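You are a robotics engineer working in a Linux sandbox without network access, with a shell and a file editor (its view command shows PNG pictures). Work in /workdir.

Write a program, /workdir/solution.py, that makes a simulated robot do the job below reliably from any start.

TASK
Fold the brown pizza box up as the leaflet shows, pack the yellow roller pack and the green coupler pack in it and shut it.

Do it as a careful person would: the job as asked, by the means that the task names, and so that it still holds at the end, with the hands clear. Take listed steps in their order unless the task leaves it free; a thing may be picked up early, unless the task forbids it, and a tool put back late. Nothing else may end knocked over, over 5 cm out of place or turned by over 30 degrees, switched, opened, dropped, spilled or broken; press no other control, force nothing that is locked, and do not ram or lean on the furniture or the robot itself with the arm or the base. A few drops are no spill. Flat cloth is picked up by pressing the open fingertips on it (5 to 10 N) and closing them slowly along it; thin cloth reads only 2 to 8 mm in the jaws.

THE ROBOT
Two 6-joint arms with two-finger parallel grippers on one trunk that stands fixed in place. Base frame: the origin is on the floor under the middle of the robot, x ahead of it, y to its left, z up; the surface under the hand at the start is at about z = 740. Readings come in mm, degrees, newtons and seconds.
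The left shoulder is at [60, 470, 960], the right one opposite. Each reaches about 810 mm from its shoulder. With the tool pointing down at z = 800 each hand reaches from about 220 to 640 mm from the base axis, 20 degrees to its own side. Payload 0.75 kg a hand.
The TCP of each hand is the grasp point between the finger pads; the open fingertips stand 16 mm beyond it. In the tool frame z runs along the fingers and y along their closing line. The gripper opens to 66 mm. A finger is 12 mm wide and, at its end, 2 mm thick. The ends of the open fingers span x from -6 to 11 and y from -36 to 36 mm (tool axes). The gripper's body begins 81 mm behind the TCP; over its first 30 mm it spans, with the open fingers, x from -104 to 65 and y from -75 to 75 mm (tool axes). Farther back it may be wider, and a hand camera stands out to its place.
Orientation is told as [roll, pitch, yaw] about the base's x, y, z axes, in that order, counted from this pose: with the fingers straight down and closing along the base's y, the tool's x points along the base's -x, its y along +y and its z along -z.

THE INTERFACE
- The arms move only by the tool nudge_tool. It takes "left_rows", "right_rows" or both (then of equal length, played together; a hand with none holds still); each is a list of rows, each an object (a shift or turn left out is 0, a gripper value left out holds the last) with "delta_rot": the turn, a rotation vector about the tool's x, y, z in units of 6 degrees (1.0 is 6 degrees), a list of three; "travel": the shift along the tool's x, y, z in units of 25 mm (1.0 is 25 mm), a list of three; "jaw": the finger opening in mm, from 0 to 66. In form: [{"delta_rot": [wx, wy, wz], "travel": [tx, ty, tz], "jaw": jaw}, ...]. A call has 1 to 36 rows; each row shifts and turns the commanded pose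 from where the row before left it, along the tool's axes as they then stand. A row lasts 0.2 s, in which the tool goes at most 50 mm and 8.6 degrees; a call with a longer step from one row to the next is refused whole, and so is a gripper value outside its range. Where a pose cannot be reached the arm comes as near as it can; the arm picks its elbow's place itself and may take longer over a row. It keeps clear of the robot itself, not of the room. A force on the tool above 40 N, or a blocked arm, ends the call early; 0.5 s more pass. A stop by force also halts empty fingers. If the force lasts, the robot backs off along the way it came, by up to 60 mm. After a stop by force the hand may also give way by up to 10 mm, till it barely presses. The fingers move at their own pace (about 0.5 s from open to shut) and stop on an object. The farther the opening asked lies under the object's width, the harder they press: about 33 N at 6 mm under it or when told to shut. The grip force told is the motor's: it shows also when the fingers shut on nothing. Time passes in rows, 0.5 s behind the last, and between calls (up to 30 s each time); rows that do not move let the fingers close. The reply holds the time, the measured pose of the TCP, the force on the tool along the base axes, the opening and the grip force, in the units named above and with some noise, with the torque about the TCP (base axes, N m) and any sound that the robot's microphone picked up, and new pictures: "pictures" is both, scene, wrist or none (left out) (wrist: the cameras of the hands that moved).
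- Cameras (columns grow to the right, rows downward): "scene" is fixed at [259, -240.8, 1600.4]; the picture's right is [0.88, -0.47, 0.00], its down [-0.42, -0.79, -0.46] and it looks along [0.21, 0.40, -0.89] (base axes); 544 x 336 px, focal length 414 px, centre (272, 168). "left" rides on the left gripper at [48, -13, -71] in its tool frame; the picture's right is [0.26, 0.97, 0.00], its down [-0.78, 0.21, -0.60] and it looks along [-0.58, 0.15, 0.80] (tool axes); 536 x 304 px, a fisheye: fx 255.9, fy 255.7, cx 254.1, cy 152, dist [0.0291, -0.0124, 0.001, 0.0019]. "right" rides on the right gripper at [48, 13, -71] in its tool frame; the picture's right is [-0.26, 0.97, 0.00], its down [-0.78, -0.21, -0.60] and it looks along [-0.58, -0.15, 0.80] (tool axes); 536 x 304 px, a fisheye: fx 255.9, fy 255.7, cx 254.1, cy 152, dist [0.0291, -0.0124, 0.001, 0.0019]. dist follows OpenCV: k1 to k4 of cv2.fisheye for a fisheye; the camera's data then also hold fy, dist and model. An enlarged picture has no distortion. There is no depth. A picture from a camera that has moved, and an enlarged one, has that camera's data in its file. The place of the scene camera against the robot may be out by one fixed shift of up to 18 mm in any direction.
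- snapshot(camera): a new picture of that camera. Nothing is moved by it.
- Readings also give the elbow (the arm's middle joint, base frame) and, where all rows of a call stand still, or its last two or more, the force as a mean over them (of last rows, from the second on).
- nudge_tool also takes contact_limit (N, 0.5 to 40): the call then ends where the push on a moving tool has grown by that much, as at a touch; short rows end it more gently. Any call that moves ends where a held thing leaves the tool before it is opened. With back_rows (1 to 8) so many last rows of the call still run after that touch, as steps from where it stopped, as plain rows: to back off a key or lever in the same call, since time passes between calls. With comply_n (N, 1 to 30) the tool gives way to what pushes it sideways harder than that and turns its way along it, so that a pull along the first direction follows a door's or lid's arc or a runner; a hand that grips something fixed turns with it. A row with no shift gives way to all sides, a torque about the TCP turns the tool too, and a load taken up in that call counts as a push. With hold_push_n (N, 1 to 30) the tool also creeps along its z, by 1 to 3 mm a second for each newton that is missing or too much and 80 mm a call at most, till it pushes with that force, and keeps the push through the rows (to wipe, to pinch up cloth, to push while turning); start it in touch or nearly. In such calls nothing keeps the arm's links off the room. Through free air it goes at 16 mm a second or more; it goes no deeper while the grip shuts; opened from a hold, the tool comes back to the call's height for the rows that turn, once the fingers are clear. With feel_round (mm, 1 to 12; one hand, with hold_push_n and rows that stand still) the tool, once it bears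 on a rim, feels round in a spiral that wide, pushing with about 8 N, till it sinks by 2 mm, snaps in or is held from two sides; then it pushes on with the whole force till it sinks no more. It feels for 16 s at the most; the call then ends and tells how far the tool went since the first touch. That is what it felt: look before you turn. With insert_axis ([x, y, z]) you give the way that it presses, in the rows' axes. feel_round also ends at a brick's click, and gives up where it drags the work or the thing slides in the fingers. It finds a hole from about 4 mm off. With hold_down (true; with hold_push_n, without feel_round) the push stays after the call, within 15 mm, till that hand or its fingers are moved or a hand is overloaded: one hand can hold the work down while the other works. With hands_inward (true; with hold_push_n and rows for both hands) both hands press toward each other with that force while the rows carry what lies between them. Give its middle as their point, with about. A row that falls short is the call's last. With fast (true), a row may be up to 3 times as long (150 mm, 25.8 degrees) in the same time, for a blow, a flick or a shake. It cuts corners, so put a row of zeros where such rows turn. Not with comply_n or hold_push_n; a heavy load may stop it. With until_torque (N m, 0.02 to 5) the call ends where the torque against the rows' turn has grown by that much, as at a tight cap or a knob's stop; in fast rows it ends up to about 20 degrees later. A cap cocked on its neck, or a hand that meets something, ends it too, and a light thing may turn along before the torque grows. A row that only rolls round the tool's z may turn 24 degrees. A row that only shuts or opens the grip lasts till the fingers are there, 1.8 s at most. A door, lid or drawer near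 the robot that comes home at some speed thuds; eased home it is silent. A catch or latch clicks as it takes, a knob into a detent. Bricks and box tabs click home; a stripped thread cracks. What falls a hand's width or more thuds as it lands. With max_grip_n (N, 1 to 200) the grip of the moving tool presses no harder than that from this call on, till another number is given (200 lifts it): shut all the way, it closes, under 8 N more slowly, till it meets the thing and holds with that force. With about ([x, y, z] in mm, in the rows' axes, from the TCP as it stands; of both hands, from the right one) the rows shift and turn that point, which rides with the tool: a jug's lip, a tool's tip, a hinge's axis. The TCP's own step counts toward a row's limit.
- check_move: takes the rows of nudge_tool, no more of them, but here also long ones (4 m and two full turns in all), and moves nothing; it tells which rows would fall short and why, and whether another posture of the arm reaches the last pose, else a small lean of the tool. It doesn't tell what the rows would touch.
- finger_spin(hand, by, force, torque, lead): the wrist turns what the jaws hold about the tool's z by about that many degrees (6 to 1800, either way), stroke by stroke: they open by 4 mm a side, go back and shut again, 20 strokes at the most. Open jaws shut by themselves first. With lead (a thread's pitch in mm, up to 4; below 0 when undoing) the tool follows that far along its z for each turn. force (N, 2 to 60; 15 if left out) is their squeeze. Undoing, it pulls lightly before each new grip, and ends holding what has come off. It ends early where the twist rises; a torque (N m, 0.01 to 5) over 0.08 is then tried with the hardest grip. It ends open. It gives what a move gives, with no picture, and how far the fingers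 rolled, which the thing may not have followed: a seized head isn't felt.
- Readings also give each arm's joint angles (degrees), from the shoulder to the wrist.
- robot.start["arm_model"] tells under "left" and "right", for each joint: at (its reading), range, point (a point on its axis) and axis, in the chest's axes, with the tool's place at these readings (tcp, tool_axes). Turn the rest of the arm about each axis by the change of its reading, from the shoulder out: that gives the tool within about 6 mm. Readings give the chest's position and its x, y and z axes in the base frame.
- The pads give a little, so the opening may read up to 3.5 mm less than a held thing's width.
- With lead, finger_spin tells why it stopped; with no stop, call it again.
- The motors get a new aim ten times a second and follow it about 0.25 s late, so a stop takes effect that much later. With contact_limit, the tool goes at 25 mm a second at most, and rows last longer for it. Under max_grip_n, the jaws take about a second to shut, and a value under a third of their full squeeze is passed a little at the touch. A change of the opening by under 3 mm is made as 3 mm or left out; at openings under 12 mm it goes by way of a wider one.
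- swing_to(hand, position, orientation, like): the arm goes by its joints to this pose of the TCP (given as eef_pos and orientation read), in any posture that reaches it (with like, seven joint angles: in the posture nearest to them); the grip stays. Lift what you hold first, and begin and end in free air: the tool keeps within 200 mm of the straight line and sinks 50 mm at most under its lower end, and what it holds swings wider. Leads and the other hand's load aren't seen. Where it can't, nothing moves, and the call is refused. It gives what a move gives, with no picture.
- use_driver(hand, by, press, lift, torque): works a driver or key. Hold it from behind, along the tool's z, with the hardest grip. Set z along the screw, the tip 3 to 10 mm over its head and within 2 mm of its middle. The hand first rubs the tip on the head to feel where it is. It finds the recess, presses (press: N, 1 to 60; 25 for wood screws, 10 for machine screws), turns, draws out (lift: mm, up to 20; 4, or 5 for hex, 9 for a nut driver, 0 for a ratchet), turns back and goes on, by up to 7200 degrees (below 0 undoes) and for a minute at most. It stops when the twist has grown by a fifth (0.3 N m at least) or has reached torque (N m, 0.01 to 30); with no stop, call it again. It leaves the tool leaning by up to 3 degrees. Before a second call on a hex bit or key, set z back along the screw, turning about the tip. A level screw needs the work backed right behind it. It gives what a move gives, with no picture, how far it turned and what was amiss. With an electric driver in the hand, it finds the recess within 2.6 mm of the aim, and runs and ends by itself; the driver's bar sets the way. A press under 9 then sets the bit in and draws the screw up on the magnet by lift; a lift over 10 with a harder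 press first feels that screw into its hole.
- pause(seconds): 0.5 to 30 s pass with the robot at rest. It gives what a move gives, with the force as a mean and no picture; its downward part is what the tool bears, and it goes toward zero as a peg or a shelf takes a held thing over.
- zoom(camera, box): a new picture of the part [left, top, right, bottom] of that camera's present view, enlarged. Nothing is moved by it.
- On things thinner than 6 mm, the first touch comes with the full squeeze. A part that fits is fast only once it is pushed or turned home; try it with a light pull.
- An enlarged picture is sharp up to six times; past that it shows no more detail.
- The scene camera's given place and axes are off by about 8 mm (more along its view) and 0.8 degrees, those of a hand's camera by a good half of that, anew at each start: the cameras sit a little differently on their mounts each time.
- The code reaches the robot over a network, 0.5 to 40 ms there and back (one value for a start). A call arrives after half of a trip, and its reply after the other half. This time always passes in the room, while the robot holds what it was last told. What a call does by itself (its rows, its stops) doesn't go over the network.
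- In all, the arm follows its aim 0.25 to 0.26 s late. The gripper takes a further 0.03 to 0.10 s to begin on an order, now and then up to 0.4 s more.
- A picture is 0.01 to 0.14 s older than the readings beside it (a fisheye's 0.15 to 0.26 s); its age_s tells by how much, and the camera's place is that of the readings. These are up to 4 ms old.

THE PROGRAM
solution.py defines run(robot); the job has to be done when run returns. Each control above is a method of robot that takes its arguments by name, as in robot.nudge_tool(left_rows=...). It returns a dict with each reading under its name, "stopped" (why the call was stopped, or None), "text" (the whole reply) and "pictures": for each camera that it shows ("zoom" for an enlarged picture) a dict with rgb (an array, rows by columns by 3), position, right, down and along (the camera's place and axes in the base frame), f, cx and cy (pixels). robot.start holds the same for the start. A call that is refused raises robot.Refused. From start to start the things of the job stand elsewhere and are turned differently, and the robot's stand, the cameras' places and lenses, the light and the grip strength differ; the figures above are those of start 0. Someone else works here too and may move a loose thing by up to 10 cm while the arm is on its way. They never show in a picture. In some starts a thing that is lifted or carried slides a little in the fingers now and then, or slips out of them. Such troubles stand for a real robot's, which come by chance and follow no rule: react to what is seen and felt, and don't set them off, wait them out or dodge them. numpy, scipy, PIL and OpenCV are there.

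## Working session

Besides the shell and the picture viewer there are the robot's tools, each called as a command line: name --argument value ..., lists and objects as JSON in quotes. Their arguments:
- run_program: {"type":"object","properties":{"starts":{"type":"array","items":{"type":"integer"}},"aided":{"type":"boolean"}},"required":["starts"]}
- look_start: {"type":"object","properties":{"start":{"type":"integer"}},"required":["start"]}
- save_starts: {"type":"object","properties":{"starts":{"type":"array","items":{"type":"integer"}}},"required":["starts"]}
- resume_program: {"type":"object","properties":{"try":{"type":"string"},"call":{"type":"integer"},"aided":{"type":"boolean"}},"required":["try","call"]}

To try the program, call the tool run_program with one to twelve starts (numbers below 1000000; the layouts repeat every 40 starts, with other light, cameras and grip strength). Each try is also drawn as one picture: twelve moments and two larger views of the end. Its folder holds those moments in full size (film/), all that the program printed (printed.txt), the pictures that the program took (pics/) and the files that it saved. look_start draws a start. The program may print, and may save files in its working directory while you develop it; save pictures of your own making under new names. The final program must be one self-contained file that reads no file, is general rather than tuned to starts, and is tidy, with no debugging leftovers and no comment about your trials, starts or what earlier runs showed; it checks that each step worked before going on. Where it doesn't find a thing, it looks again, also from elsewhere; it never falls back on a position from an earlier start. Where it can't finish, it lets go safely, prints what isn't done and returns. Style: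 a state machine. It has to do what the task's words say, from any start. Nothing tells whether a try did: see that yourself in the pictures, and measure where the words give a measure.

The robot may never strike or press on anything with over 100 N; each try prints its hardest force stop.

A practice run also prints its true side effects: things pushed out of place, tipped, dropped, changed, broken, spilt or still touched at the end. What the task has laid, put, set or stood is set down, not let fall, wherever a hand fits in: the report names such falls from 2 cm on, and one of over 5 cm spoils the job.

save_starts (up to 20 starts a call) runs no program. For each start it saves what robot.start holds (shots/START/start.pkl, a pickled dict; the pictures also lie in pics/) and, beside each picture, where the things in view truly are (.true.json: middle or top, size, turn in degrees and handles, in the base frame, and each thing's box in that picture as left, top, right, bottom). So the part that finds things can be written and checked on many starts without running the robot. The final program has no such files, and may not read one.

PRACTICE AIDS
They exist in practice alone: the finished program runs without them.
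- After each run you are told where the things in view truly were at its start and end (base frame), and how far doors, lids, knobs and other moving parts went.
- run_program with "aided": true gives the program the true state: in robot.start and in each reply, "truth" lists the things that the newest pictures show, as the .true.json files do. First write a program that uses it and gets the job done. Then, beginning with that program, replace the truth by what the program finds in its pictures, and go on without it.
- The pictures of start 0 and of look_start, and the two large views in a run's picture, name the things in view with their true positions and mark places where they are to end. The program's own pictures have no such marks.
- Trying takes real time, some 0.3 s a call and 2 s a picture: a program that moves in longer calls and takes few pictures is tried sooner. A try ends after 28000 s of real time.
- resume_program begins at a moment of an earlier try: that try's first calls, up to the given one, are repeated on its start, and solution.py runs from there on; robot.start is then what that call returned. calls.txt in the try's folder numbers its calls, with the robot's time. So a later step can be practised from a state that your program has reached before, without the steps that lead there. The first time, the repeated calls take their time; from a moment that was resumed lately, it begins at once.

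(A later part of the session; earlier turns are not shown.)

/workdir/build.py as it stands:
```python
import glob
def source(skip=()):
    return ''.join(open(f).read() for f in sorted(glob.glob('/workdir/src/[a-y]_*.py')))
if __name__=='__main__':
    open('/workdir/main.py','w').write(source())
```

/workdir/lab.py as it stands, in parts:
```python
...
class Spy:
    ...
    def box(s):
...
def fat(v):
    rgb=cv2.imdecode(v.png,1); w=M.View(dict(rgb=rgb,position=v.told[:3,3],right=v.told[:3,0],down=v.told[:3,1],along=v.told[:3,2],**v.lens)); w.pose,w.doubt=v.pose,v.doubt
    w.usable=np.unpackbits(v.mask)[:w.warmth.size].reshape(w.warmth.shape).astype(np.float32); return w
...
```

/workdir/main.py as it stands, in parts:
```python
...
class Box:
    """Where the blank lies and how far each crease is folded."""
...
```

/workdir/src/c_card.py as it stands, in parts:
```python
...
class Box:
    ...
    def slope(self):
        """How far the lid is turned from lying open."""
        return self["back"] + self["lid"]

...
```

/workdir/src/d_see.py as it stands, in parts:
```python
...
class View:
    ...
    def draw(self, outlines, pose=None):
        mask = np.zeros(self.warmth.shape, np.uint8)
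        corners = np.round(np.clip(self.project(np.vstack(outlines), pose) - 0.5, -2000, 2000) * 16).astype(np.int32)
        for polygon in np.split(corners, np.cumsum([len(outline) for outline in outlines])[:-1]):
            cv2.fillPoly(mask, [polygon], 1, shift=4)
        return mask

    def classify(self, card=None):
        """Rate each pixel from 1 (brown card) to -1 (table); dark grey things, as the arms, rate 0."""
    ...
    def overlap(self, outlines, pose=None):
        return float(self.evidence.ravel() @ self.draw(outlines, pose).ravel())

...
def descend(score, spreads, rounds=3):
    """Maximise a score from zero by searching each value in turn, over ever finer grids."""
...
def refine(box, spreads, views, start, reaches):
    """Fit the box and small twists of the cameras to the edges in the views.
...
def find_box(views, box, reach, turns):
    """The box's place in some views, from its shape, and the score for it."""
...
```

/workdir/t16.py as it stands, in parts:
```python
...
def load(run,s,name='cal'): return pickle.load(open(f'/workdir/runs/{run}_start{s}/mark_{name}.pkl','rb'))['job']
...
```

```bash
cd /workdir && cat > t38.py <<'E'
"""score margins between outcome and before"""
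from lab import *
def margins(d):
    views=[fat(v) for v in d['views']]; b,o=Box(d['before']),Box(d['outcome']); guesses=[o,b]; guesses+=[find_box(views,x,110,20)[0] for x in guesses]
    sp={"x":3.,"y":3.,"yaw":1.5,**(dict.fromkeys(("back","lid"),2.0) if b.slope()>15 else {}),**dict.fromkeys(d['creases'],9.)}; spreads=np.array([sp.get(n,0.) for n in Box.NAMES])
    def score(box,change):
        outlines=Box(box.values+change).outlines(); return sum(v.overlap(outlines) for v in views)-12*np.sum((change/np.maximum(spreads,1e-9))**2)
    for v in views: v.classify(v.draw(guesses[0].outlines()))
    out=[]
    for g in guesses:
        c=descend(lambda ch: score(g,ch),spreads); x,_,fit=refine(g,spreads,views,np.r_[c,np.zeros(6*len(views))],(7,5,3,2)); k=d['creases'][0]
        out.append((round(score(g,c)),round(Box(g.values+c)[k]),round(Box(g.values+x[:len(spreads)])[k]),fit))
    return out
for f in sys.argv[1:]:
    d=pickle.load(open(f,'rb'))
    if d['outcome'] is None or 'wing' not in d['creases'][0]: continue
    k=d['creases'][0]; m=margins(d); print(f[5:-4],k,f"b {Box(d['before'])[k]:.0f} o {Box(d['outcome'])[k]:.0f} t {Box(d['true'])[k]:.0f}",[(a-m[0][0],*r) for a,*r in m],flush=True)
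E
timeout 500 python3 t38.py runs/093_start12/look_0{506,554,586,619,650,744,774}.pkl runs/093_start5/look_0{661,695,726,759,792}.pkl runs/091_start7/look_0{670,698,726}.pkl
```

```text
093_start12/look_0506 near wing b 0 o 73 t 71 [(0, 71, 68, 342), (-2277, 38, 27, 314), (-25, 71, 68, 342), (-2277, 38, 27, 314)]
093_start12/look_0554 far wing b 0 o 73 t 71 [(0, 71, 69, 341), (-1166, 38, 69, 344), (-420, 72, 69, 340), (-1154, 38, 69, 343)]
093_start12/look_0586 near wing b 68 o 96 t 92 [(0, 91, 80, 440), (-683, 90, 80, 436), (-113, 91, 87, 434), (-804, 91, 79, 452)]
093_start12/look_0619 near wing b 80 o 100 t 98 [(0, 97, 81, 431), (182, 99, 75, 385), (-260, 99, 81, 427), (217, 98, 72, 393)]
093_start12/look_0650 near wing b 72 o 96 t 98 [(0, 99, 72, 398), (-40, 96, 74, 409), (-58, 99, 72, 396), (-40, 96, 74, 409)]
093_start12/look_0744 far wing b 69 o 96 t 93 [(0, 92, 89, 394), (71, 90, 89, 395), (287, 95, 89, 397), (71, 90, 89, 395)]
093_start12/look_0774 near wing b 70 o 96 t 98 [(0, 99, 81, 382), (413, 97, 72, 380), (334, 98, 71, 397), (413, 97, 72, 380)]
093_start5/look_0661 near wing b 0 o 73 t 71 [(0, 70, 70, 259), (-3565, 38, 69, 260), (0, 70, 70, 259), (-3852, 38, 69, 261)]
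093_start5/look_0695 far wing b 0 o 73 t 71 [(0, 71, 68, 270), (-2679, 38, 20, 210), (-438, 71, 68, 272), (-2669, 38, 20, 206)]
093_start5/look_0726 near wing b 70 o 96 t 94 [(0, 91, 92, 301), (-1564, 97, 91, 308), (0, 91, 92, 301), (-6544, 102, 91, 303)]
093_start5/look_0759 far wing b 68 o 96 t 86 [(0, 83, 83, 310), (615, 84, 83, 308), (543, 86, 83, 309), (615, 84, 83, 308)]
093_start5/look_0792 far wing b 83 o 100 t 95 [(0, 92, 91, 288), (196, 94, 91, 287), (-66, 92, 91, 290), (196, 94, 91, 287)]
091_start7/look_0670 near wing b 69 o 96 t 96 [(0, 96, 92, 405), (-706, 99, 92, 406), (0, 96, 92, 405), (-706, 99, 92, 406)]
091_start7/look_0698 far wing b 69 o 96 t 88 [(0, 86, 85, 401), (56, 87, 85, 400), (6, 88, 85, 400), (66, 88, 85, 403)]
091_start7/look_0726 far wing b 85 o 100 t 95 [(0, 94, 92, 379), (-15, 94, 92, 380), (0, 94, 92, 379), (-15, 94, 92, 380)]
```

```bash
cd /workdir && awk '/== .* raise_front/{f=1} /== .* raise_lid/{f=0} f' runs/093_start0/log.txt | cut -c1-190 | grep -v 'pressed'; python3 - <<'E'
from lab import *
import re
for f in sorted(glob.glob('runs/093_start0/mark_*.pkl'),key=lambda s:int(re.findall(r'\d+',s)[-1])):
    m=pickle.load(gzip.open(f)); t=m['T']['small plywood board']; print(m['n'],t['centre'],t['yaw'],t['seen'],end=' | ')
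E
```

```text
== 351 raise_front t 595 718
plan 51.4 [354. 198.   0.] right Lift front,top,inner tip[ -21 -167    5] z[  0   1 -10] y[-2 10  1] crowd 0.0 hold  tip[-40  85   6] z[ -3  -2 -10] y[-5  9  0]
shift left Carry FW tip[ 92 -30  30] z[  0   0 -10] y[10  0  0] [398.8 195.8  -8.5] -> [354. 198.   0.]
  354 look [398.8 195.8  -8.5] err [ 0.6 -1.2 -0.3] fit 223 
     359 gripped l e [1 2 3] g 1.9 F 11
     362 shifted l e [4 0 7] g 1.9 F 20
  370 look [356.4 196.7  -0.3] err [ 0.4 -1.  -0.3] fit 466 
plan 32.4 [356.4 196.7  -0.3] right Lift front,top,inner tip[ -21 -167    5] z[  0   1 -10] y[-2 10  1] crowd 0.0 hold  tip[-40  85   6] z[ -3  -2 -10] y[-5  9  0]
  373 look [356.7 196.6  -0.3] err [ 0.5 -1.  -0.2] fit 254 
  379 look [357.  196.5  -0.3] err [ 0.6 -0.9  0. ] fit 243 
     382 down r e [ 0 -1  0] g 65.9 F 16 1.3 held [ 0.  0. -0.] -0.1
     384 rock r e [ 8  0 -2] g 66.2 F 4 held [ 1.1  1.7 -0.1] 1.2
     386 up r e [ 7 -1 -4] g 65.9 F 7 held [1.2 1.5 0. ] 1.2
  412 look [358.8 197.6   0.9] err [ 0.1 -1.6 -0.1] fit 415 front=37±0.5 top=-1±5.7 inner=-3±6.4 | front=36? top=-1? inner=-0
== 412 raise_front t 689 822
plan 16.1 [354. 144.   0.] right Lift front,top,inner tip[ -15 -148   66] z[ 0  4 -9] y[ 0 -9 -4] crowd 0.0 hold  tip[ 0 85  6] z[ -3   0 -10] y[ 0 10  0]
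shift left Carry FW tip[ 92 -30  30] z[  0   0 -10] y[10  0  0] [358.8 197.6   0.9] -> [354. 144.   0.]
  415 look [358.9 197.5   0.8] err [ 0.3 -1.9 -0.2] fit 201 
     418 gripped l e [-1 -1 -1] g 1.9 F 7
     420 shifted l e [0 1 0] g 1.9 F 12
  428 look [353.5 144.8  -0. ] err [-0.  -1.5 -0. ] fit 409 
plan 3.5 [353.5 144.8  -0. ] right Lift front,top,inner tip[ -15 -148   66] z[ 0  4 -9] y[ 0 -9 -4] crowd 0.0 hold  tip[ 0 85  6] z[ -3   0 -10] y[ 0 10  0]
  431 look [353.7 144.7  -0.1] err [ 0.3 -1.7 -0.4] fit 203 
  438 look [354.  144.2  -0.1] err [ 0.2 -2.  -0.1] fit 174 
  463 look [353.  145.3  -0. ] err [-0.  -1.5 -0. ] fit 369 front=51±0.7 top=10±4.9 inner=1±5.3 | front=51 top=10 inner=1
== 463 curl_front t 767 900
plan 40.8 [354. 108.   0.] right Curl front,top,inner tip[   0 -188   62] z[ 3  3 -9] y[0 9 3] crowd 9.7 hold  tip[-40  85   6] z[ -2  -3 -10] y[-9  5  0]
shift left Carry FW tip[ 92 -30  30] z[  0   0 -10] y[10  0  0] [353.  145.3  -0. ] -> [354. 108.   0.]
  466 look [353.1 145.   -0.1] err [-0.1 -1.8 -0.1] fit 163 
     471 gripped l e [ 1  1 -2] g 1.9 F 11
     473 shifted l e [0 0 0] g 1.9 F 14
  481 look [352.7 106.7  -0.3] err [-0.3 -1.6 -0.3] fit 378 
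plan 27.2 [352.7 106.7  -0.3] right Curl front,top,inner tip[   0 -188   62] z[ 3  3 -9] y[0 9 3] crowd 9.7 hold  tip[-40  85   6] z[ -2  -3 -10] y[-9  5  0]
  484 look [352.8 106.6  -0.3] err [-0.  -1.6 -0.3] fit 185 
  491 look [353.  106.4  -0.3] err [ 0.2 -1.4 -0.3] fit 167 
  ! 510 nudge_tool stopped in row 2 (right hand): the held thing left the tool; the commanded pose is now the measured one
     516 drag r e [-1  2  1] g 8.4 F 10 held [-0.5  0.7  0.1] -0.3
     517 drag r e [-1  2  3] g 8.4 F 20 held [-0.4  0.8  0.1] -0.3
     518 drag r e [-1  2  3] g 8.4 F 22 held [-0.4  0.8  0. ] -0.3
  532 look [351.9 107.6  -0.4] err [-0.1 -1.2 -0.4] fit 381 front=88±0.5 top=48±4.7 inner=106±7.9 | front=90 top=80 inner=99
== 532 seat_tabs t 870 1008
plan 2.0 [351.9 107.6  -0.4] left Prop  tip[  0 -79  58] z[  0   0 -10] y[10  0  0] crowd 0.0 hold None
  535 look [351.9 107.6  -0.5] err [ 0.1 -1.  -0.4] fit 161 
  ! 539 nudge_tool heard: click, click
  548 look [350.9 109.   -0.5] err [-0.1 -1.3 -0.5] fit 391 
```

```bash
cd /workdir && ls && wc -l src/*.py && cat solution.py && cat build.py
```

```text
__pycache__
body2.pkl
build.py
cal6.pkl
cal6b.pkl
dev.py
ed.py
fitlib.py
kin.py
lab.py
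log.txt
main.py
mont.py
o1.txt
o2.txt
o_all.txt
pics
pl.sh
rooms.pkl
runs
shots
sm.sh
solution.py
src
src_ctx10
src_ctx11
src_ctx13
src_ctx8
src_ctx9
src_old
start0
steps.py
steps_old.py
t1.py
t10.py
t11.py
t12.py
t13.py
t14.py
t15.py
t16.py
t17.py
t18.py
t19.py
t2.py
t20.py
t21.py
t22.py
t23.py
t24.py
t24b.py
t25.py
t26.py
t27.py
t28.py
t29.py
t3.py
t30.py
t31.py
t32.py
t33.py
t34.py
t35.py
t36.py
t37.py
t38.py
t4.py
t5.py
t6.py
t7.py
t8.py
t9.py
top.txt
util.py
view
    95 src/a_geom.py
   324 src/b_arm.py
   191 src/c_card.py
   270 src/d_see.py
   236 src/e_sight.py
   509 src/f_moves.py
    99 src/g_room.py
   160 src/h_plan.py
   376 src/i_hands.py
   181 src/j_job.py
  2441 total
import sys; sys.path.insert(0,'/workdir')
from lab import *
def run(robot): go(robot,verbose=False,override=False)
import glob
def source(skip=()):
    return ''.join(open(f).read() for f in sorted(glob.glob('/workdir/src/[a-y]_*.py')))
if __name__=='__main__':
    open('/workdir/main.py','w').write(source())
```

```bash
cd /workdir && cat src/j_job.py
```

```text
# ---------------------------------------------------------------- the job

def note(*words):
    pass


class Job(Hands):
    """The state machine: each state does one step of the leaflet, and what is seen after it picks the next state."""

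    TRIES = 7
    STAGES = ("finding the blank", "raising the side walls and their ears", "rolling the front wall over",
              "folding the lid's wings and flap", "packing the packs", "shutting the lid")

    def __init__(self, robot):
        super().__init__(robot)
        self.packed, self.jamming, self.tries = [], [], Counter()

    def next_state(self):
        """The stage that the job is in, and the state to go to with what it works on; None when all is done."""
        def short(kind, least):
            return [name for name in CREASES if name.endswith(kind) and box[name] < least]

        box = self.box
        if self.planner is None:
            return 0, self.prepare
        if self.planner.room.snag is not None and self.tries[0, self.free_blank] < 4:
            return 0, self.free_blank
        if box["inner"] < 80:
            if short("wall", 83):
                return 1, self.raise_wall, *short("wall", 83)
            if short("ear", 70):
                return 1, self.fold_ear, *short("ear", 70)
            return 2, self.raise_front if box["front"] < 40 else self.curl_front
        if not self.link.clicks:
            return 2, self.seat_tabs if self.tries[2, self.seat_tabs] < self.tries[2, self.curl_front] else self.curl_front
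        if box.slope() > 170:
            return None
        if self.jamming:
            return 3, self.refold_ear
        if short("wing", 85) and not short("wing", 52):
            return 3, self.press_wing, *short("wing", 85)
        if box.slope() < 36 or box["back"] < 22 and box["flap"] < 50:
            return 3, self.raise_lid
        if short("wing", 52):
            return 3, self.bend_wing, *short("wing", 52)
        if box["flap"] < 50:
            return 3, self.bend_flap
        for name in Pack.SIZES:
            if name not in self.packed:
                return 4, self.stow, name
        return 5, self.shut_lid

    def run(self):
        while (state := self.next_state()) is not None:
            stage, action, *names = state
            self.tries[state] += 1
            if self.tries[state] > self.TRIES:
                print("Not done:", ", ".join(self.STAGES[stage:]))
                return
            note("state", self, state)
            try:
                action(*names)
            except Failure as trouble:
                print(f"While {self.STAGES[stage]}: {trouble}")
                note("trouble", self, trouble)
                self.recover()
        print("The box is folded, packed and shut.")

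    def recover(self):
        """Bring both hands to rest, and see where the box is."""
        if self.planner is not None:
            for arm in self.arms:
                with suppress(Failure):
                    self.withdraw(arm)
            self.look()

    # ------------------------------------------------------------ the states

    def find_blank(self):
        """The flat blank's rough place: from the scene camera, else from the hands."""
        anywhere = Box().placed(380, 110, 0)
        box, score = find_box([self.sight.overview()], anywhere, 250, 46)
        if score < 0.3:
            box, score = find_box([self.sight.from_hand(arm) for arm in self.arms], anywhere, 250, 46)
        if score < 0.3:
            raise Failure("the blank is nowhere to be seen")
        return box

    def prepare(self):
        """Find the blank, calibrate the arms and cameras on it, and map the table around it."""
        for arm in self.arms:
            arm.go(arm.rest, 270)
            arm.anchor(arm.rest)
        rough = self.find_blank()
        shots = {arm.name: self.sight.survey(arm, rough) for arm in self.arms}
        if self.find_blank().distance(rough) > 14:
            raise Failure("the blank was moved while the hands looked at it")
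        self.box, agreeing = self.sight.calibrate(rough, shots)
        fitting = [self.sight.align(name, self.box) for name in self.sight.lenses]
        note("prepared", self, agreeing, fitting, shots)
        if agreeing < 6 or min(fitting) < 30:
            raise Failure("the pictures of the blank do not agree")
        for name in self.sight.lenses:
            self.sight.note_backdrop(name, self.box)
        self.planner = Planner(self.arms, Room(self.box, [view for arm in self.arms for _, view in shots[arm.name]]))

    def free_blank(self):
        """Pull off the cloth that is caught on the blank; then the table is mapped anew."""
        arm, move, hold = self.arrange(Pluck.all(self.box, self.planner.room.snag), Prop.on_floor(self.box))
        try:
            self.pluck(arm, move, hold)
        finally:
            self.recover()
            self.planner = None

    def raise_wall(self, *names):
        works = [move for name in names for move in Lift.wall(self.box, name, 156 if self.box[name] < 60 else 164)]
        self.step(works, Prop.on_floor(self.box), self.lift)

    def fold_ear(self, *names):
        works = [move for name in names for move in Carry.ear(self.box, name, 0 if self.box[name] < 50 else 6)]
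        self.step(works, Prop.on_floor(self.box), self.carry)

    def raise_front(self):
        self.step(Lift.front(self.box), Prop.on_floor(self.box), self.lift)

    def curl_front(self):
        self.step(Curl.all(self.box), Prop.on_floor(self.box), self.curl)

    def seat_tabs(self):
        """Press on the top of the double wall, so that its tabs click home."""
        arm, prop, _ = self.arrange([Prop.on_wall(self.box, *choice) for choice in product((0, 12, 24), (-1, 1))], [])
        if self.hover(arm, prop):
            self.press(arm, prop, 25)
            self.link.call("pause", seconds=1)
            self.withdraw(arm)
            if self.link.clicks:
                self.box = Curl.locked(self.box)
            self.look()

    def raise_lid(self):
        """Raise the back wall by the lid. Where only the lid bends, the back ears are in the way."""
        self.step(Lift.lid(self.box), Prop.all(self.box), self.lift)
        if self.box["back"] < 22 and self.box["lid"] > 14:
            self.jamming = [name for name in CREASES if name.endswith("back ear")]

    def refold_ear(self):
        self.step(Carry.ear(self.box, self.jamming.pop(), 6), Prop.all(self.box), self.carry)

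    def bend_wing(self, *names):
        works = [move for name in names for move in Carry.wing(self.box, name, 125)]
        self.step(works, Prop.all(self.box), self.carry, ("back", "lid"))

    def press_wing(self, *names):
        works = [move for name in names for move in Squeeze.all(self.box, name, 161 if self.box[name] < 78 else 167)]
        self.step(works, Prop.all(self.box), self.squeeze, ("back", "lid"))

    def bend_flap(self):
        self.step(Carry.flap(self.box, 115), Prop.all(self.box), self.carry, ("back", "lid"))

    def stow(self, name):
        """Find a pack, take it and set it down in the box."""
        pack = self.search(name)
        arm, puts = self.planner.fetching(self.box, pack)
        _, put, _ = self.arrange(puts, [], [arm])
        pack = self.pick(arm, pack, put.choice)
        self.look()
        pack = self.put(arm, pack, put)
        self.withdraw(arm)
        self.look()
        if pack.lies_in(self.box):
            self.packed.append(name)

    def shut_lid(self):
        self.step(Shut.all(self.box), Tuck.holds(self.box), self.shut)


def run(robot):
    Job(robot).run()
```

```bash
cd /workdir && cat src/e_sight.py && cat src/i_hands.py
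```

```text
# ---------------------------------------------------------------- cameras and calibration

LEDGE, LEDGE_TOP = 183.0, 93.0      # the front and the height of the robot's platform, which overhangs the table


def hidden(eye, rays, spheres):
    """Which rays from an eye meet one of some spheres, each a row of its middle and its radius."""
    middles = spheres[:, :3] - eye
    return (rays @ middles.T > np.sqrt(np.maximum(1.0, np.sum(middles ** 2, axis=1) - spheres[:, 3] ** 2))).any(axis=-1)


class Sight:
    """The three cameras, and their calibration together with the arms on the flat blank."""

    WORK = np.mgrid[240:561:40, -120:481:40, TABLE + 20:TABLE + 21].reshape(3, -1).T

    def __init__(self, link, arms):
        self.link, self.arms = link, arms
        self.lenses = {name: View(picture) for name, picture in link.state["pictures"].items()}
        self.fixes = dict.fromkeys(self.lenses, np.eye(4))      # corrections for the cameras, the hands at rest
        self.greys = {}                                         # the table's colour in each camera
        self.backdrops = {}                                     # for each camera, a view and what could pass for card
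        for arm in arms:
            arm.rest = self.rest_pose(arm)

    def rest_pose(self, arm):
        """A pose beside the work in which the hand's camera sees it, and the arm hides little from the scene camera."""
        eye, middle, best = self.lenses["scene"].told[:3, 3], np.array([380.0, 170.0, TABLE]), (np.inf,)
        for swing, reach, height, roll in product(range(-30, 81, 10), (200, 260, 320), (400, 450), (0, 180)):
            wrist = apply(shift(*arm.shoulder[:2], TABLE + height) @ turn(Z, -arm.side * swing), reach * X)
            along = unit(middle - wrist)
            right = unit(np.cross(along, Z))
            camera = np.eye(4)
            camera[:3, :3] = np.c_[right, np.cross(along, right), along]
            attitude = (camera @ turn(Z, roll) @ turn(X, -13) @ invert(arm.camera))[:3, :3]
            pose = shift(*wrist + HAND * attitude[:, 2])
            pose[:3, :3] = attitude
            strain = arm.strain(pose[None])
            if np.isfinite(strain) and pose[2, 3] > TABLE + 270 and 230 < pose[0, 3] < 430:
                joints = [frame[:3, 3] for frame in arm.chain(arm.inverse(pose))]
                links = np.vstack([np.linspace((*a, 50), (*b, 50), 12) for a, b in zip(joints[1:], joints[2:])])
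                share = hidden(eye, unit(self.WORK - eye), links).mean()
                inward = max(0.0, 420 + arm.side * (pose[1, 3] - middle[1]))
                best = min(best, (100 * share + strain / 3 + inward / 15 + np.linalg.norm(wrist - middle) / 60, pose.tolist()))
        return np.array(best[1])

    def correction(self, name):
        """The motion that takes a camera's told pose to its true one."""
        for arm in self.arms:
            if arm.name == name:
                return self.fixes[name] @ arm.eye(arm.pose()) @ invert(arm.reading() @ arm.camera)
        return self.fixes[name]

    def placed(self, view, name):
        """An undistorted view with its true pose, and without the pixels that the robot may hide."""
        view.pose = self.correction(name) @ view.told
        eye, rays = view.pose[:3, 3], view.rays(4)
        covered = eye[0] + rays[..., 0] * (eye[2] - TABLE - LEDGE_TOP) / np.maximum(-rays[..., 2], 0.01) < LEDGE + 3
        for arm in self.arms:
            if arm.name == name:
                covered |= sample(np.float32(arm.blind), self.lenses[name].project(eye + 100 * rays, view.pose)) > 0
            else:
                covered |= hidden(eye, rays, arm.limbs())
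        view.usable = cv2.resize(np.float32(~covered), view.warmth.shape[::-1], interpolation=cv2.INTER_NEAREST)
        return view

    def overview(self):
        return self.placed(View(self.link.call("snapshot", camera="scene")["pictures"]["scene"]), "scene")

    def close_up(self, name, points, margin=15):
        """An enlarged picture that holds these points, from the scene camera or from a hand at rest."""
        lens = self.lenses[name]
        told = {arm.name: arm.reading() @ arm.camera for arm in self.arms}.get(name, lens.told)
        pixels = lens.project(points, self.correction(name) @ told)
        size = np.array(lens.warmth.shape[::-1], float)
        low, high = np.clip([pixels.min(axis=0) - margin, pixels.max(axis=0) + margin], 0, size)
        span = size * np.clip(((high - low) / size).max(), 1 / 6, 1 if name == "scene" else 0.75)
        corner = np.clip((low + high - span) / 2, 0, size - span)
        reply = self.link.call("zoom", camera=name, box=[*corner.tolist(), *(corner + span).tolist()])
        view = self.placed(View(reply["pictures"]["zoom"], doubt=(0.3, 0.02) if name == "scene" else (0.6, 0.1)), name)
        if name in self.backdrops:
            whole, brown = self.backdrops[name]
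            view.usable *= sample(brown, whole.project(view.pose[:3, 3] + 700 * view.rays(1))) < 0.5
        return view

    def from_hand(self, arm):
        view = View(self.link.call("snapshot", camera=arm.name)["pictures"][arm.name], arm.blind, doubt=(1.2, 0.3))
        view.pose = arm.eye(arm.pose())
        return view

    def viewpoints(self, arm, box, count):
        """Tool poses over the blank that show much of its rim and differ as much as can be in the joints."""
        lens = self.lenses[arm.name]
        height, width = lens.warmth.shape
        rim = box.rim(apply(box.frame(), 500 * Z))[0]
        rim = rim[np.isinf(box.first_hit(apply(box.frame(), 5000 * Z), rim + 5 * box.rim(Z)[1]))]
        random, found = np.random.default_rng(0), []
        for _ in range(2500):
            point = apply(box.frame(), random.uniform((-110, -270, 60), (50, 280, 130)))
            toward = np.arctan2(*(arm.shoulder - point)[1::-1]) / RAD
            pose = tool_at(point, leaning(toward + random.uniform(-70, 70), random.uniform(0, 35), random.uniform(0, 360)))
            q = arm.inverse(pose)
            if not (32 < q[2] < 145 and 25 < q[4] < 115 and abs(q[5]) < 135 and q[1] < 66 and point[0] > 255):
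                continue
            x, _, z = apply(pose, hand_points(OPEN)).T
            if (x - 0.3 * (z - TABLE)).max() > rim[:, 0].max() - 30 or ((x < 215) & (z < TABLE + 130)).any():
                continue
            u, v = lens.project(rim, arm.eye(pose)).T
            near = np.linalg.norm(rim - point, axis=1) < 300
            seen = near & (u > 30) & (u < width - 30) & (v > 15) & (v < 0.55 * height + 0.35 * abs(u - width / 2))
            found.append((seen.sum(), q))
        if len(found) < 3 * count:
            raise Failure(f"the {arm.name} hand cannot get a view of the blank")
        found.sort(key=lambda item: -item[0])
        pool = np.array([q for _, q in found[:max(3 * count, len(found) // 3)]])
        scaled, chosen = pool / [12, 12, 20, 15, 15, 50], [0]
        while len(chosen) < count:
            chosen.append(np.linalg.norm(scaled[:, None] - scaled[chosen], axis=2).min(axis=1).argmax())
        first = arm.raised(pool[0], 190)
        return [arm.forward(q) for q in [first, *sorted(pool[chosen], key=lambda q: q[5])]]

    @staticmethod
    def lookouts(y):
        """Tool poses from which a hand sees the table's near edge, its middle and its far side."""
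        return [shift(x, y, TABLE + 220) @ turn(Y, pitch) @ DOWN for x, pitch in ((280, 15), (330, -5), (390, -28))]

    def survey(self, arm, box, count=10):
        """Pictures of the blank from a hand, each with the joint readings."""
        shots = []
        for pose in self.viewpoints(arm, box, count) + self.lookouts({"left": 300, "right": -150}[arm.name]):
            arm.go(pose, 60)
            shots.append((arm.joints() - arm.offset, self.from_hand(arm)))
        arm.go(arm.rest, 130)
        arm.anchor(arm.rest)
        return shots

    def fit_arms(self, box, sightings, fingers):
        """Fit joint offsets, camera mounts and the blank's place to the cameras' poses over the blank."""
        def misses(x):
            frame = box.placed(*x[24:]).frame()
            parts = [(x[24:] - start[24:]) / [40, 40, 4]]
            for arm, (offset, mount) in zip(self.arms, x[:24].reshape(2, 2, 6)):
                parts += [offset / 2.0, mount / np.repeat([7.0, 0.6], 3), fingers[arm.name](mount) / 2.0]
                seat = arm.camera @ twist(mount)
                parts += [weight @ untwist(invert(frame @ camera) @ arm.forward(q + offset) @ seat)
                          for q, camera, weight in sightings[arm.name]]
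            return np.concatenate(parts)

        start = np.r_[np.ravel([(arm.offset, arm.mount) for arm in self.arms]), box.values[:3]]
        x = least_squares(misses, start, loss="cauchy", f_scale=2.5, max_nfev=25).x
        for arm, (offset, mount) in zip(self.arms, x[:24].reshape(2, 2, 6)):
            arm.aim, arm.offset, arm.mount = arm.aim + offset - arm.offset, offset, mount
        return box.placed(*x[24:])

    def calibrate(self, box, shots):
        """Calibrate the arms from their surveys; returns the blank's place and how many pictures agree."""
        fingers, sightings = {}, {arm.name: [] for arm in self.arms}
        for arm in self.arms:
            views = [view for _, view in shots[arm.name]]
            brightness = np.percentile([view.brightness for view in views], 75, axis=0).astype(np.float32)
            arm.blind = hidden_by_fingers(brightness)
            arm.mount, fingers[arm.name] = match_fingers(views[0], brightness, arm.camera, arm.gap())
        for thorough in (False, True):
            for arm in self.arms:
                kept = sightings[arm.name] = []
                for q, view in shots[arm.name]:
                    view.usable = 1 - arm.blind.astype(np.float32)
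                    view.pose, view.doubt = arm.eye(arm.forward(q + arm.offset)), np.repeat([20.0, 5.0], 3)
                    search = 2 if thorough else 6 if len(kept) > 1 else 16
                    camera, information, fitting = locate_camera(view, box, search)
                    if fitting >= 35:
                        spread = np.linalg.inv(information) * 4 + np.diag(np.repeat([1.0, 0.25], 3) ** 2)
                        kept.append((q, invert(box.frame()) @ camera, np.linalg.cholesky(np.linalg.inv(spread)).T))
                        if not thorough and len(kept) in (1, 2, 4):
                            box = self.fit_arms(box, sightings, fingers)
                box = self.fit_arms(box, sightings, fingers)
        for arm in self.arms:
            for q, view in shots[arm.name]:
                view.pose = arm.eye(arm.forward(q + arm.offset))
        self.errors = {arm.name: np.array([weight @ untwist(invert(box.frame() @ camera) @ arm.eye(arm.forward(q + arm.offset)))
                                           for q, camera, weight in sightings[arm.name]]) for arm in self.arms}
        return box, min(int(np.sum(np.linalg.norm(e.reshape(-1, 6), axis=1) < 5)) for e in self.errors.values())

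    def align(self, name, box):
        """Correct a camera's pose so that it sees the flat blank where the hands do; returns the edges that fit."""
        for search in (4.0 if name == "scene" else 1.5, 0.3):
            view = self.close_up(name, np.vstack(box.outlines()), margin=8 + 6 * search)
            view.doubt = np.repeat([20.0, 1.0] if name == "scene" else [2.0, 0.6], 3)
            camera, _, fitting = locate_camera(view, box, search)
            self.fixes[name], self.greys[name] = camera @ invert(view.pose) @ self.fixes[name], view.grey
        return fitting

    def note_backdrop(self, name, box):
        """Mark the other brown things that a camera sees, so that they are not taken for the box later on."""
        view = self.overview() if name == "scene" else self.from_hand(self.arms[name == "right"])
        view.pose = self.correction(name) @ view.told
        card = view.draw(box.outlines())
        view.classify(card)
        brown = np.float32((view.evidence > 0) & (cv2.dilate(card, np.ones((9, 9))) == 0))
        brown = cv2.morphologyEx(brown, cv2.MORPH_OPEN, np.ones((3, 3)))
        self.backdrops[name] = view, cv2.dilate(brown, np.ones((7, 7)))


def track(guesses, spreads, views):
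    """The box that fits the views best, within spreads (by name) of one of some guesses, and the edges that fit."""
    spreads = np.array([spreads.get(name, 0.0) for name in Box.NAMES])

    def score(box, change):
        outlines = Box(box.values + change).outlines()
        return sum(view.overlap(outlines) for view in views) - 12 * np.sum((change / np.maximum(spreads, 1e-9)) ** 2)

    for view in views:
        view.classify(view.draw(guesses[0].outlines()))
    fits = [(box, descend(lambda change: score(box, change), spreads)) for box in guesses]
    box, change = max(fits, key=lambda fit: score(*fit))
    x, information, fitting = refine(box, spreads, views, np.r_[change, np.zeros(6 * len(views))], (7, 5, 3, 2))
    track.doubts = dict(zip(np.array(Box.NAMES)[spreads > 0], np.sqrt(np.diag(np.linalg.inv(information)))))
    return Box(box.values + x[:len(spreads)]), fitting


def fit_pack(pack, views):
    """The pack that covers its colour best in some views, near a given one, and the least share that it covers."""
    def shapes(change):
        return Pack(pack.name, pack.place + change).outlines()

    fits = []
    for height in TABLE + np.array([0, 4, 9, 14, 20, 26]):
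        rays = [pack.frame()[:3, 3] - view.pose[:3, 3] for view in views]
        start = (height - pack.place[3]) * np.insert(np.mean([ray / ray[2] for ray in rays], axis=0), 2, 0)
        change = start + descend(lambda v: sum(view.overlap(shapes(start + v)) for view in views), np.array([2.5, 2.5, 3, 0]))
        fits.append((sum(view.overlap(shapes(change)) for view in views), change.tolist()))
    change = np.array(max(fits)[1])
    share = min(view.overlap(shapes(change)) / max(1.0, np.sum(view.draw(shapes(change)) * view.usable)) for view in views)
    return Pack(pack.name, pack.place + change), share


# ---------------------------------------------------------------- doing

class Hands:
    """The two hands at work on the box, and what is known of the box."""

    def __init__(self, robot):
        self.link = Link(robot)
        self.arms = self.link.arms
        self.sight = Sight(self.link, self.arms)
        self.planner = self.box = None
        self.done = []      # the moves made so far; another one is preferred where a step has to be repeated

    # ------------------------------------------------------------ looking

    def look(self, outcomes=(), creases=(), reach=110):
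        """Bring the box's place up to date, and some creases, which are either as they were or as in an outcome."""
        guesses = [*outcomes, self.box]
        points = np.vstack([outline for box in guesses for outline in box.outlines()])
        cameras = ["scene"] + [arm.name for arm in self.arms if arm.resting()]
        views = [self.sight.close_up(name, points, 10) for name in cameras]
< truncated lines 259-326 >
...gh a move's keys from one to another, with one push or one for each key of the move."""
        way, push = self.way(move), np.broadcast_to(push, (len(move.keys), 3))
        numbers = np.linspace(first, last, abs(last - first) + 1).round().astype(int)
        arm.move([way[k] for k in numbers], push=push[numbers], **options)
        note("play", self, arm, move, last)

    def insist(self, arm, move, most, at, stride=4, dwell=5, waits=0, **options):
        """Go through a move's keys and dwell at the last, pushing as much more as it takes to keep up with them.

        Where the fingertip falls far behind on the way, the keys wait for it, so many times at the most.
        """
        def push(key):
            return self.toward(move.forces[key] + more * move.onward[key])

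        def adapt(key):
            onward = self.toward(move.onward[key])
            return np.clip(more + 0.7 * (arm.lag(at) @ onward) / (onward @ arm.softness(at) @ onward), -3, most)

        way, more = self.way(move), 0.0
        last, ends = len(way) - 1, np.array([apply(pose, tip(at)) for pose, _ in way])
        for start in [*range(2, last + 1, stride)] + [last] * dwell:
            part = range(start, min(last + 1, start + stride))
            arm.move([way[k] for k in part], push=[push(k) for k in part], at=at, rest=2 * (start == last), **options)
            note("insist", self, arm, move, part[-1], more)
            while waits and part[-1] < last and arm.lag(at) @ self.toward(move.onward[start]) > 10:
                reached = 2 + np.linalg.norm(ends[2:] - apply(arm.pose(), tip(at)), axis=1).argmin()
                more, waits = adapt(reached), waits - 1
                arm.drag = np.tanh((arm.aim - arm.joints()) / 0.3)
                arm.move([arm.goal()] * 2, push=push(reached), at=at, rest=1)
                note("wait", self, arm, move, reached, more)
            more = adapt(part[-1])

    # ------------------------------------------------------------ holding and moving the box

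    def press(self, arm, prop, push):
        """Put a hovering hand's fingertips down and press; returns the shift to where they meet the card."""
        level = arm.touch_down(self.way(prop)[1][0], 8)
        arm.bear_down(push, self.toward(prop.bias))
        note("pressed", self, arm, level[2, 3])
        return level

    def clasp(self, arm, move):
        """Shut the jaws on the panel that they stand astride."""
        arm.move((self.way(move)[2][0], 34.0), mm=6, rest=1)
        arm.grip(0, rows=6)
        note("gripped", self, arm)
        if not 0.8 < arm.gap() < 8:
            raise Failure(f"the jaws missed the {move.touches[0]}")

    def relocate(self, place):
        """Take the box toward a place: by a side wall if one stands, else by sliding it under the fingertips."""
        arm, move, places = self.planner.shifting(self.box, place)
        note("shift", self, arm, move, places)
        if not self.hover(arm, move):
            return
        way = [frame @ move.keys[-1][0] for frame in frames_of([self.box.place, *places[1:]])]
        if isinstance(move, Prop):
            level, run = self.press(arm, move, 15), (way[-1] - way[0])[:3, 3]
            arm.move(list(level @ way), mm=8, degrees=2.5, push=15 * (0.5 * run / max(10, np.linalg.norm(run)) - Z), rest=1)
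        else:
            self.play(arm, move, 1, 1, mm=14)
            arm.settle(2.0)
            self.clasp(arm, move)
            arm.move([shift(z=2) @ pose for pose in way] + way[-1:], mm=10, degrees=3, rest=1)
            arm.settle(2.0)
        note("shifted", self, arm)
        self.box = self.box.placed(*places[-1])
        self.withdraw(arm)
        self.look()

    def arrange(self, works, holds, arms=None):
        """Get the box to where one of some moves can be done, with the holder over it: the arm, move and hold."""
        for patience in range(0, 64, 8):
            place, arm, work, hold = self.planner.plan(self.box, works, holds, patience, arms)
            if place is not None:
                self.relocate(place)
            elif hold is None or self.hover(self.planner.other(arm), hold):
                return arm, work, hold
        raise Failure("the box does not get to where the hands reach it")

    def step(self, works, holds, act, creases=()):
        """Do one of some moves while the other hand holds the box, and look at what came of it."""
        for work in works:
            work.cost += 8 * sum(map(work.resembles, self.done))
        arm, work, hold = self.arrange(works, holds)
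        holder = self.planner.other(arm)
        self.done.append(work)
        try:
            self.press(holder, hold, hold.push)
            self.look(reach=0)
            arm.holder = holder
            act(arm, work, *hold.later)
        finally:
            arm.holder = None
            self.withdraw(arm)
            self.withdraw(holder)
            outcomes = work.outcomes(self.box) if work.creases else []
            changed = [name for name in CREASES if outcomes and outcomes[0][name] != self.box[name]]
            self.look(outcomes, list(dict.fromkeys((*work.creases, *creases, *changed))))

    def pluck(self, arm, move, hold):
        """Pinch up the cloth, hold the blank, pull as hard as it takes to part them, and lay the cloth down again."""
        self.travel(arm, *self.way(move)[0])
        self.press(arm, move, 8)
        arm.move([(arm.goal(), gap) for gap in np.linspace(move.GAP, 0, 14)], push=-6 * Z)
        arm.grip(0, rows=4)
        arm.move(self.way(move)[2])
        self.press(self.planner.other(arm), hold, 17)
        self.insist(arm, move, 14, 0.0, stride=1, dwell=3, waits=6, mm=5)
        arm.move([self.way(move)[-7], self.box.frame() @ move.laying])

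    # ------------------------------------------------------------ folding

    def catch(self, arm, move):
        """Put the fingertip on the table, push it against the edge and rock it in under."""
        at, inward = move.flip * OPEN / 2, self.toward(-move.outward)
        self.travel(arm, *self.way(move)[0])
        level = arm.touch_down(self.way(move)[1][0], 6, at)
        note("down", self, arm, level[2, 3])
        rocking = list(level @ self.box.frame() @ move.rocking)
        arm.move(rocking[0], mm=2, push=9 * inward - 5 * Z, at=at, rest=1)
        arm.move(rocking[1:3], degrees=2.5, push=11 * inward - 4 * Z, at=at)
        note("rock", self, arm)
        given = np.clip(-arm.lag(at) @ inward, -2, 7) * inward
        self.box = self.box.placed(*self.box.place + given)
        arm.move(shift(*given) @ rocking[3], degrees=2.5, push=11 * inward - 3 * Z, at=at)
        arm.move(shift(*given) @ rocking[4], mm=1.5, push=9 * inward, at=at)
        note("up", self, arm)

    def lift(self, arm, move):
        """Raise a panel from below, hold it beyond its place, and follow it back as it springs."""
        (self.catch if move.lying else self.come)(arm, move)
        self.insist(arm, move, 12, move.flip * OPEN / 2, waits=4, mm=6)
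        rest = sum(move.outcome(self.box)[name] for name in move.creases) - 5
        angles = [sum(box[name] for name in move.creases) for _, _, box in move.keys]
        key = max([2] + [k for k, angle in enumerate(angles) if angle < rest])
        self.play(arm, move, len(angles) - 1, key, mm=12, degrees=6)
        along = self.toward(move.outcome(self.box).local[move.creases[-1]][:3, :3] @ move.outward)
        arm.move(shift(*45 * along) @ arm.goal(), mm=12)

    def carry(self, arm, move):
        """Grip a panel, hold it beyond its place and bring it back."""
        self.come(arm, move)
        self.clasp(arm, move)
        self.play(arm, move, 2, move.peak, mm=12, degrees=6)
        self.link.call("pause", seconds=4)
        note("dwelt", self, arm)
        self.play(arm, move, move.peak + 1, len(move.keys) - 1, mm=12, degrees=6)

    def curl(self, arm, move):
        """Roll the inner wall over the ears, shut the jaws on the double wall and draw its tabs down into the floor."""
        def astride(gap, roll, depth=0.0):
            return self.box.frame() @ tool_at(outer - depth * Z, move.attitude(roll), move.flip * gap / 2)

        clicks, (pose, width, _) = self.link.clicks, move.keys[-1]
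        outer = np.r_[apply(pose, tip(move.flip * width / 2))[:2], 10.0]
        self.come(arm, move)
        self.insist(arm, move, 12, -move.flip * OPEN / 4, stride=2, dwell=2, mm=7)
        for gap, roll, jaw in ((27, 6, 23), (23, 3, 17), (18, 0, 12), (13, -3, 5), (9.7, -3, 0), (9.7, 0, 0)):
            arm.move((astride(gap, roll), jaw), rest=1)
            note("closing", self, arm)
        arm.grip(0, rows=5, max_grip_n=7)
        for depth, push in ((2, 5), (4, 10), (5, 15)):
            arm.move(astride(9.7, 0, depth), push=-push * Z, rest=1)
            note("drag", self, arm)
        arm.move(arm.goal(), rest=2, max_grip_n=200)
        arm.grip(30)
        if self.link.clicks > clicks:
            self.box, move.creases = move.locked(self.box), ()
        else:
            self.play(arm, move, len(move.keys) - 1, len(move.keys) // 2)

    def squeeze(self, arm, move):
        """Pin the lid on the table and press a wing down onto it for a while."""
        last, at = len(move.keys) - 1, -move.flip * OPEN / 3
        self.come(arm, move)
        self.play(arm, move, 2, move.pinned, push=-2 * Z, at=at, mm=12)
        self.play(arm, move, move.pinned, move.pinned, push=-12 * Z, at=at, rest=2)
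        self.play(arm, move, move.pinned + 1, last, push=-15 * Z, at=at, rest=2, degrees=3)
        self.link.call("pause", seconds=4)
        note("dwelt", self, arm)
        self.play(arm, move, last, move.pinned, push=-12 * Z, at=at, degrees=6)
        self.play(arm, move, move.pinned, 1, mm=14)

    def shut(self, arm, move, tuck):
        """One hand pushes the lid over and home; the holder lets go half way, and steers the flap in."""
        def push(start, end, most, dwell):
            self.insist(arm, move.leg(start, end), most, move.at, stride=2, dwell=dwell, mm=5)

        tucker, last, inward = self.planner.other(arm), len(tuck.keys) - 1, self.toward(4 * Y)
        self.come(arm, move)
        self.insist(arm, move, 3, move.at, dwell=1, mm=8)
        arm.holder = None
        self.nudge(tucker, (0, -25, 12))
        self.play(tucker, tuck, 0, 0, mm=14)
        tucker.settle(1.5)
        push(48, 67, 3, 1)
        self.play(tucker, tuck, 1, last - 2, push=np.outer(np.linspace(0, 1, last + 1), inward), mm=5, rest=1)
        for key, start in ((last - 1, 67), (last, 71)):
            self.play(tucker, tuck, key, key, push=inward, mm=5)
            push(start, start + 4, 4, 0)
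        push(75, 79, 4, 1)
        self.nudge(tucker, (0, -45, 15))
        push(79, 89, 9, 3)
        self.nudge(arm, (0, 6, 4))

    # ------------------------------------------------------------ packing

    def pack_view(self, name, arm=None):
        view = self.sight.from_hand(arm) if arm else self.sight.overview()
        view.pick_out(name, self.sight.greys[arm.name if arm else "scene"])
        return view

    def search(self, name):
        """A pack's rough place: from the cameras at rest, else from over the table."""
        views = [self.pack_view(name, arm) for arm in (None, *self.arms)]
        left, right = self.arms
        pack, score = find_pack(views, name, np.array([400.0, -60.0]), 370)
        for arm, y in ((right, -230), (right, -340), (right, -60), (left, 150)):
            if score < 0.3:
                for pose in self.sight.lookouts(y):
                    self.travel(arm, pose)
                    views.append(self.pack_view(name, arm))
                self.park(arm)
                pack, score = find_pack(views, name, np.array([400.0, -60.0]), 370)
        note("search", self, pack, score, views)
        if score < 0.1:
            raise Failure(f"the {name} is nowhere to be seen")
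        return pack

    def inspect(self, arm, pack):
        """A pack's place as the hand over it sees it."""
        views = [self.pack_view(pack.name, arm)]
        found = find_pack(views, pack.name, pack.place[:2], 120)[0]
        fits = [fit_pack(guess, views) for guess in (pack, found, Pack(pack.name, found.place + (0, 0, 90, 0)))]
        seen, share = fits[np.argmax([share for _, share in fits] + np.array([0.05, 0, 0]))]
        seen.place[2] -= 180 * round((seen.place[2] - pack.place[2]) / 180)
        note("inspect", self, seen, share, views)
        if share < 0.2:
            raise Failure(f"the {pack.name} is not under the hand")
        return seen

    def pick(self, arm, pack, choice):
        """Come down over a pack, looking again at each stop, and grip it lightly; returns its place."""
        key = 0
        for _ in range(6):
            move = Fetch.pick(self.box, pack, *choice)
            if not np.isfinite(self.planner.rate_move(arm, move, frames_of([self.box.place]))):
                raise Failure(f"the {pack.name} has to be taken another way")
            if key == 0:
                self.travel(arm, *self.way(move)[0])
            else:
                self.play(arm, move, 2, 2, mm=14, rest=1)
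                arm.settle(1.5)
            if key == 1:
                break
            before, pack = pack, self.inspect(arm, pack)
            key = 0 if np.linalg.norm((pack.place - before.place)[:3]) > 30 else 1 if key else 2
        else:
            raise Failure(f"the {pack.name} does not lie still")
        self.play(arm, move, 1, 1, mm=8, rest=1)
        arm.grip(0, rows=7, max_grip_n=10)
        note("gripped", self, arm)
        if abs(arm.gap() - pack.width) > 7:
            raise Failure(f"the jaws missed the {pack.name}")
        return pack

    def put(self, arm, pack, move):
        """Carry a gripped pack low over what lies between, and set it down in the box; returns its place."""
        end = self.box.frame() @ move.frame
        target = np.array([*end[:2, 3], np.arctan2(end[1, 0], end[0, 0]) / RAD, end[2, 3]])
        target[2] -= 360 * round((target[2] - pack.place[2]) / 360)
        card, way = apply(self.box.frame(), self.box.cloud), []
        for share in steps(0, 1, 20 / max(20, np.linalg.norm((target - pack.place)[:3]))):
            x, y, yaw, _ = pack.place + share * (target - pack.place)
            below = card[np.hypot(card[:, 0] - x, card[:, 1] - y) < 72, 2].max(initial=TABLE + 26)
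            way.append(frame_at(x, y, yaw, max(below, TABLE + 26) + 12) @ move.grasp)
        arm.move(way + [shift(z=24) @ end @ move.grasp], mm=14, rest=1)
        if abs(arm.gap() - pack.width) > 7:
            raise Failure(f"the {pack.name} slipped out of the jaws")
        arm.settle(1.5)
        arm.move(shift(z=-1) @ end @ move.grasp, mm=5, rest=2)
        note("set", self, arm)
        arm.grip(move.keys[0][1], max_grip_n=200)
        self.play(arm, move, 0, 0, mm=12)
        arm.grip(OPEN)
        return self.inspect(arm, Pack(pack.name, target))
```

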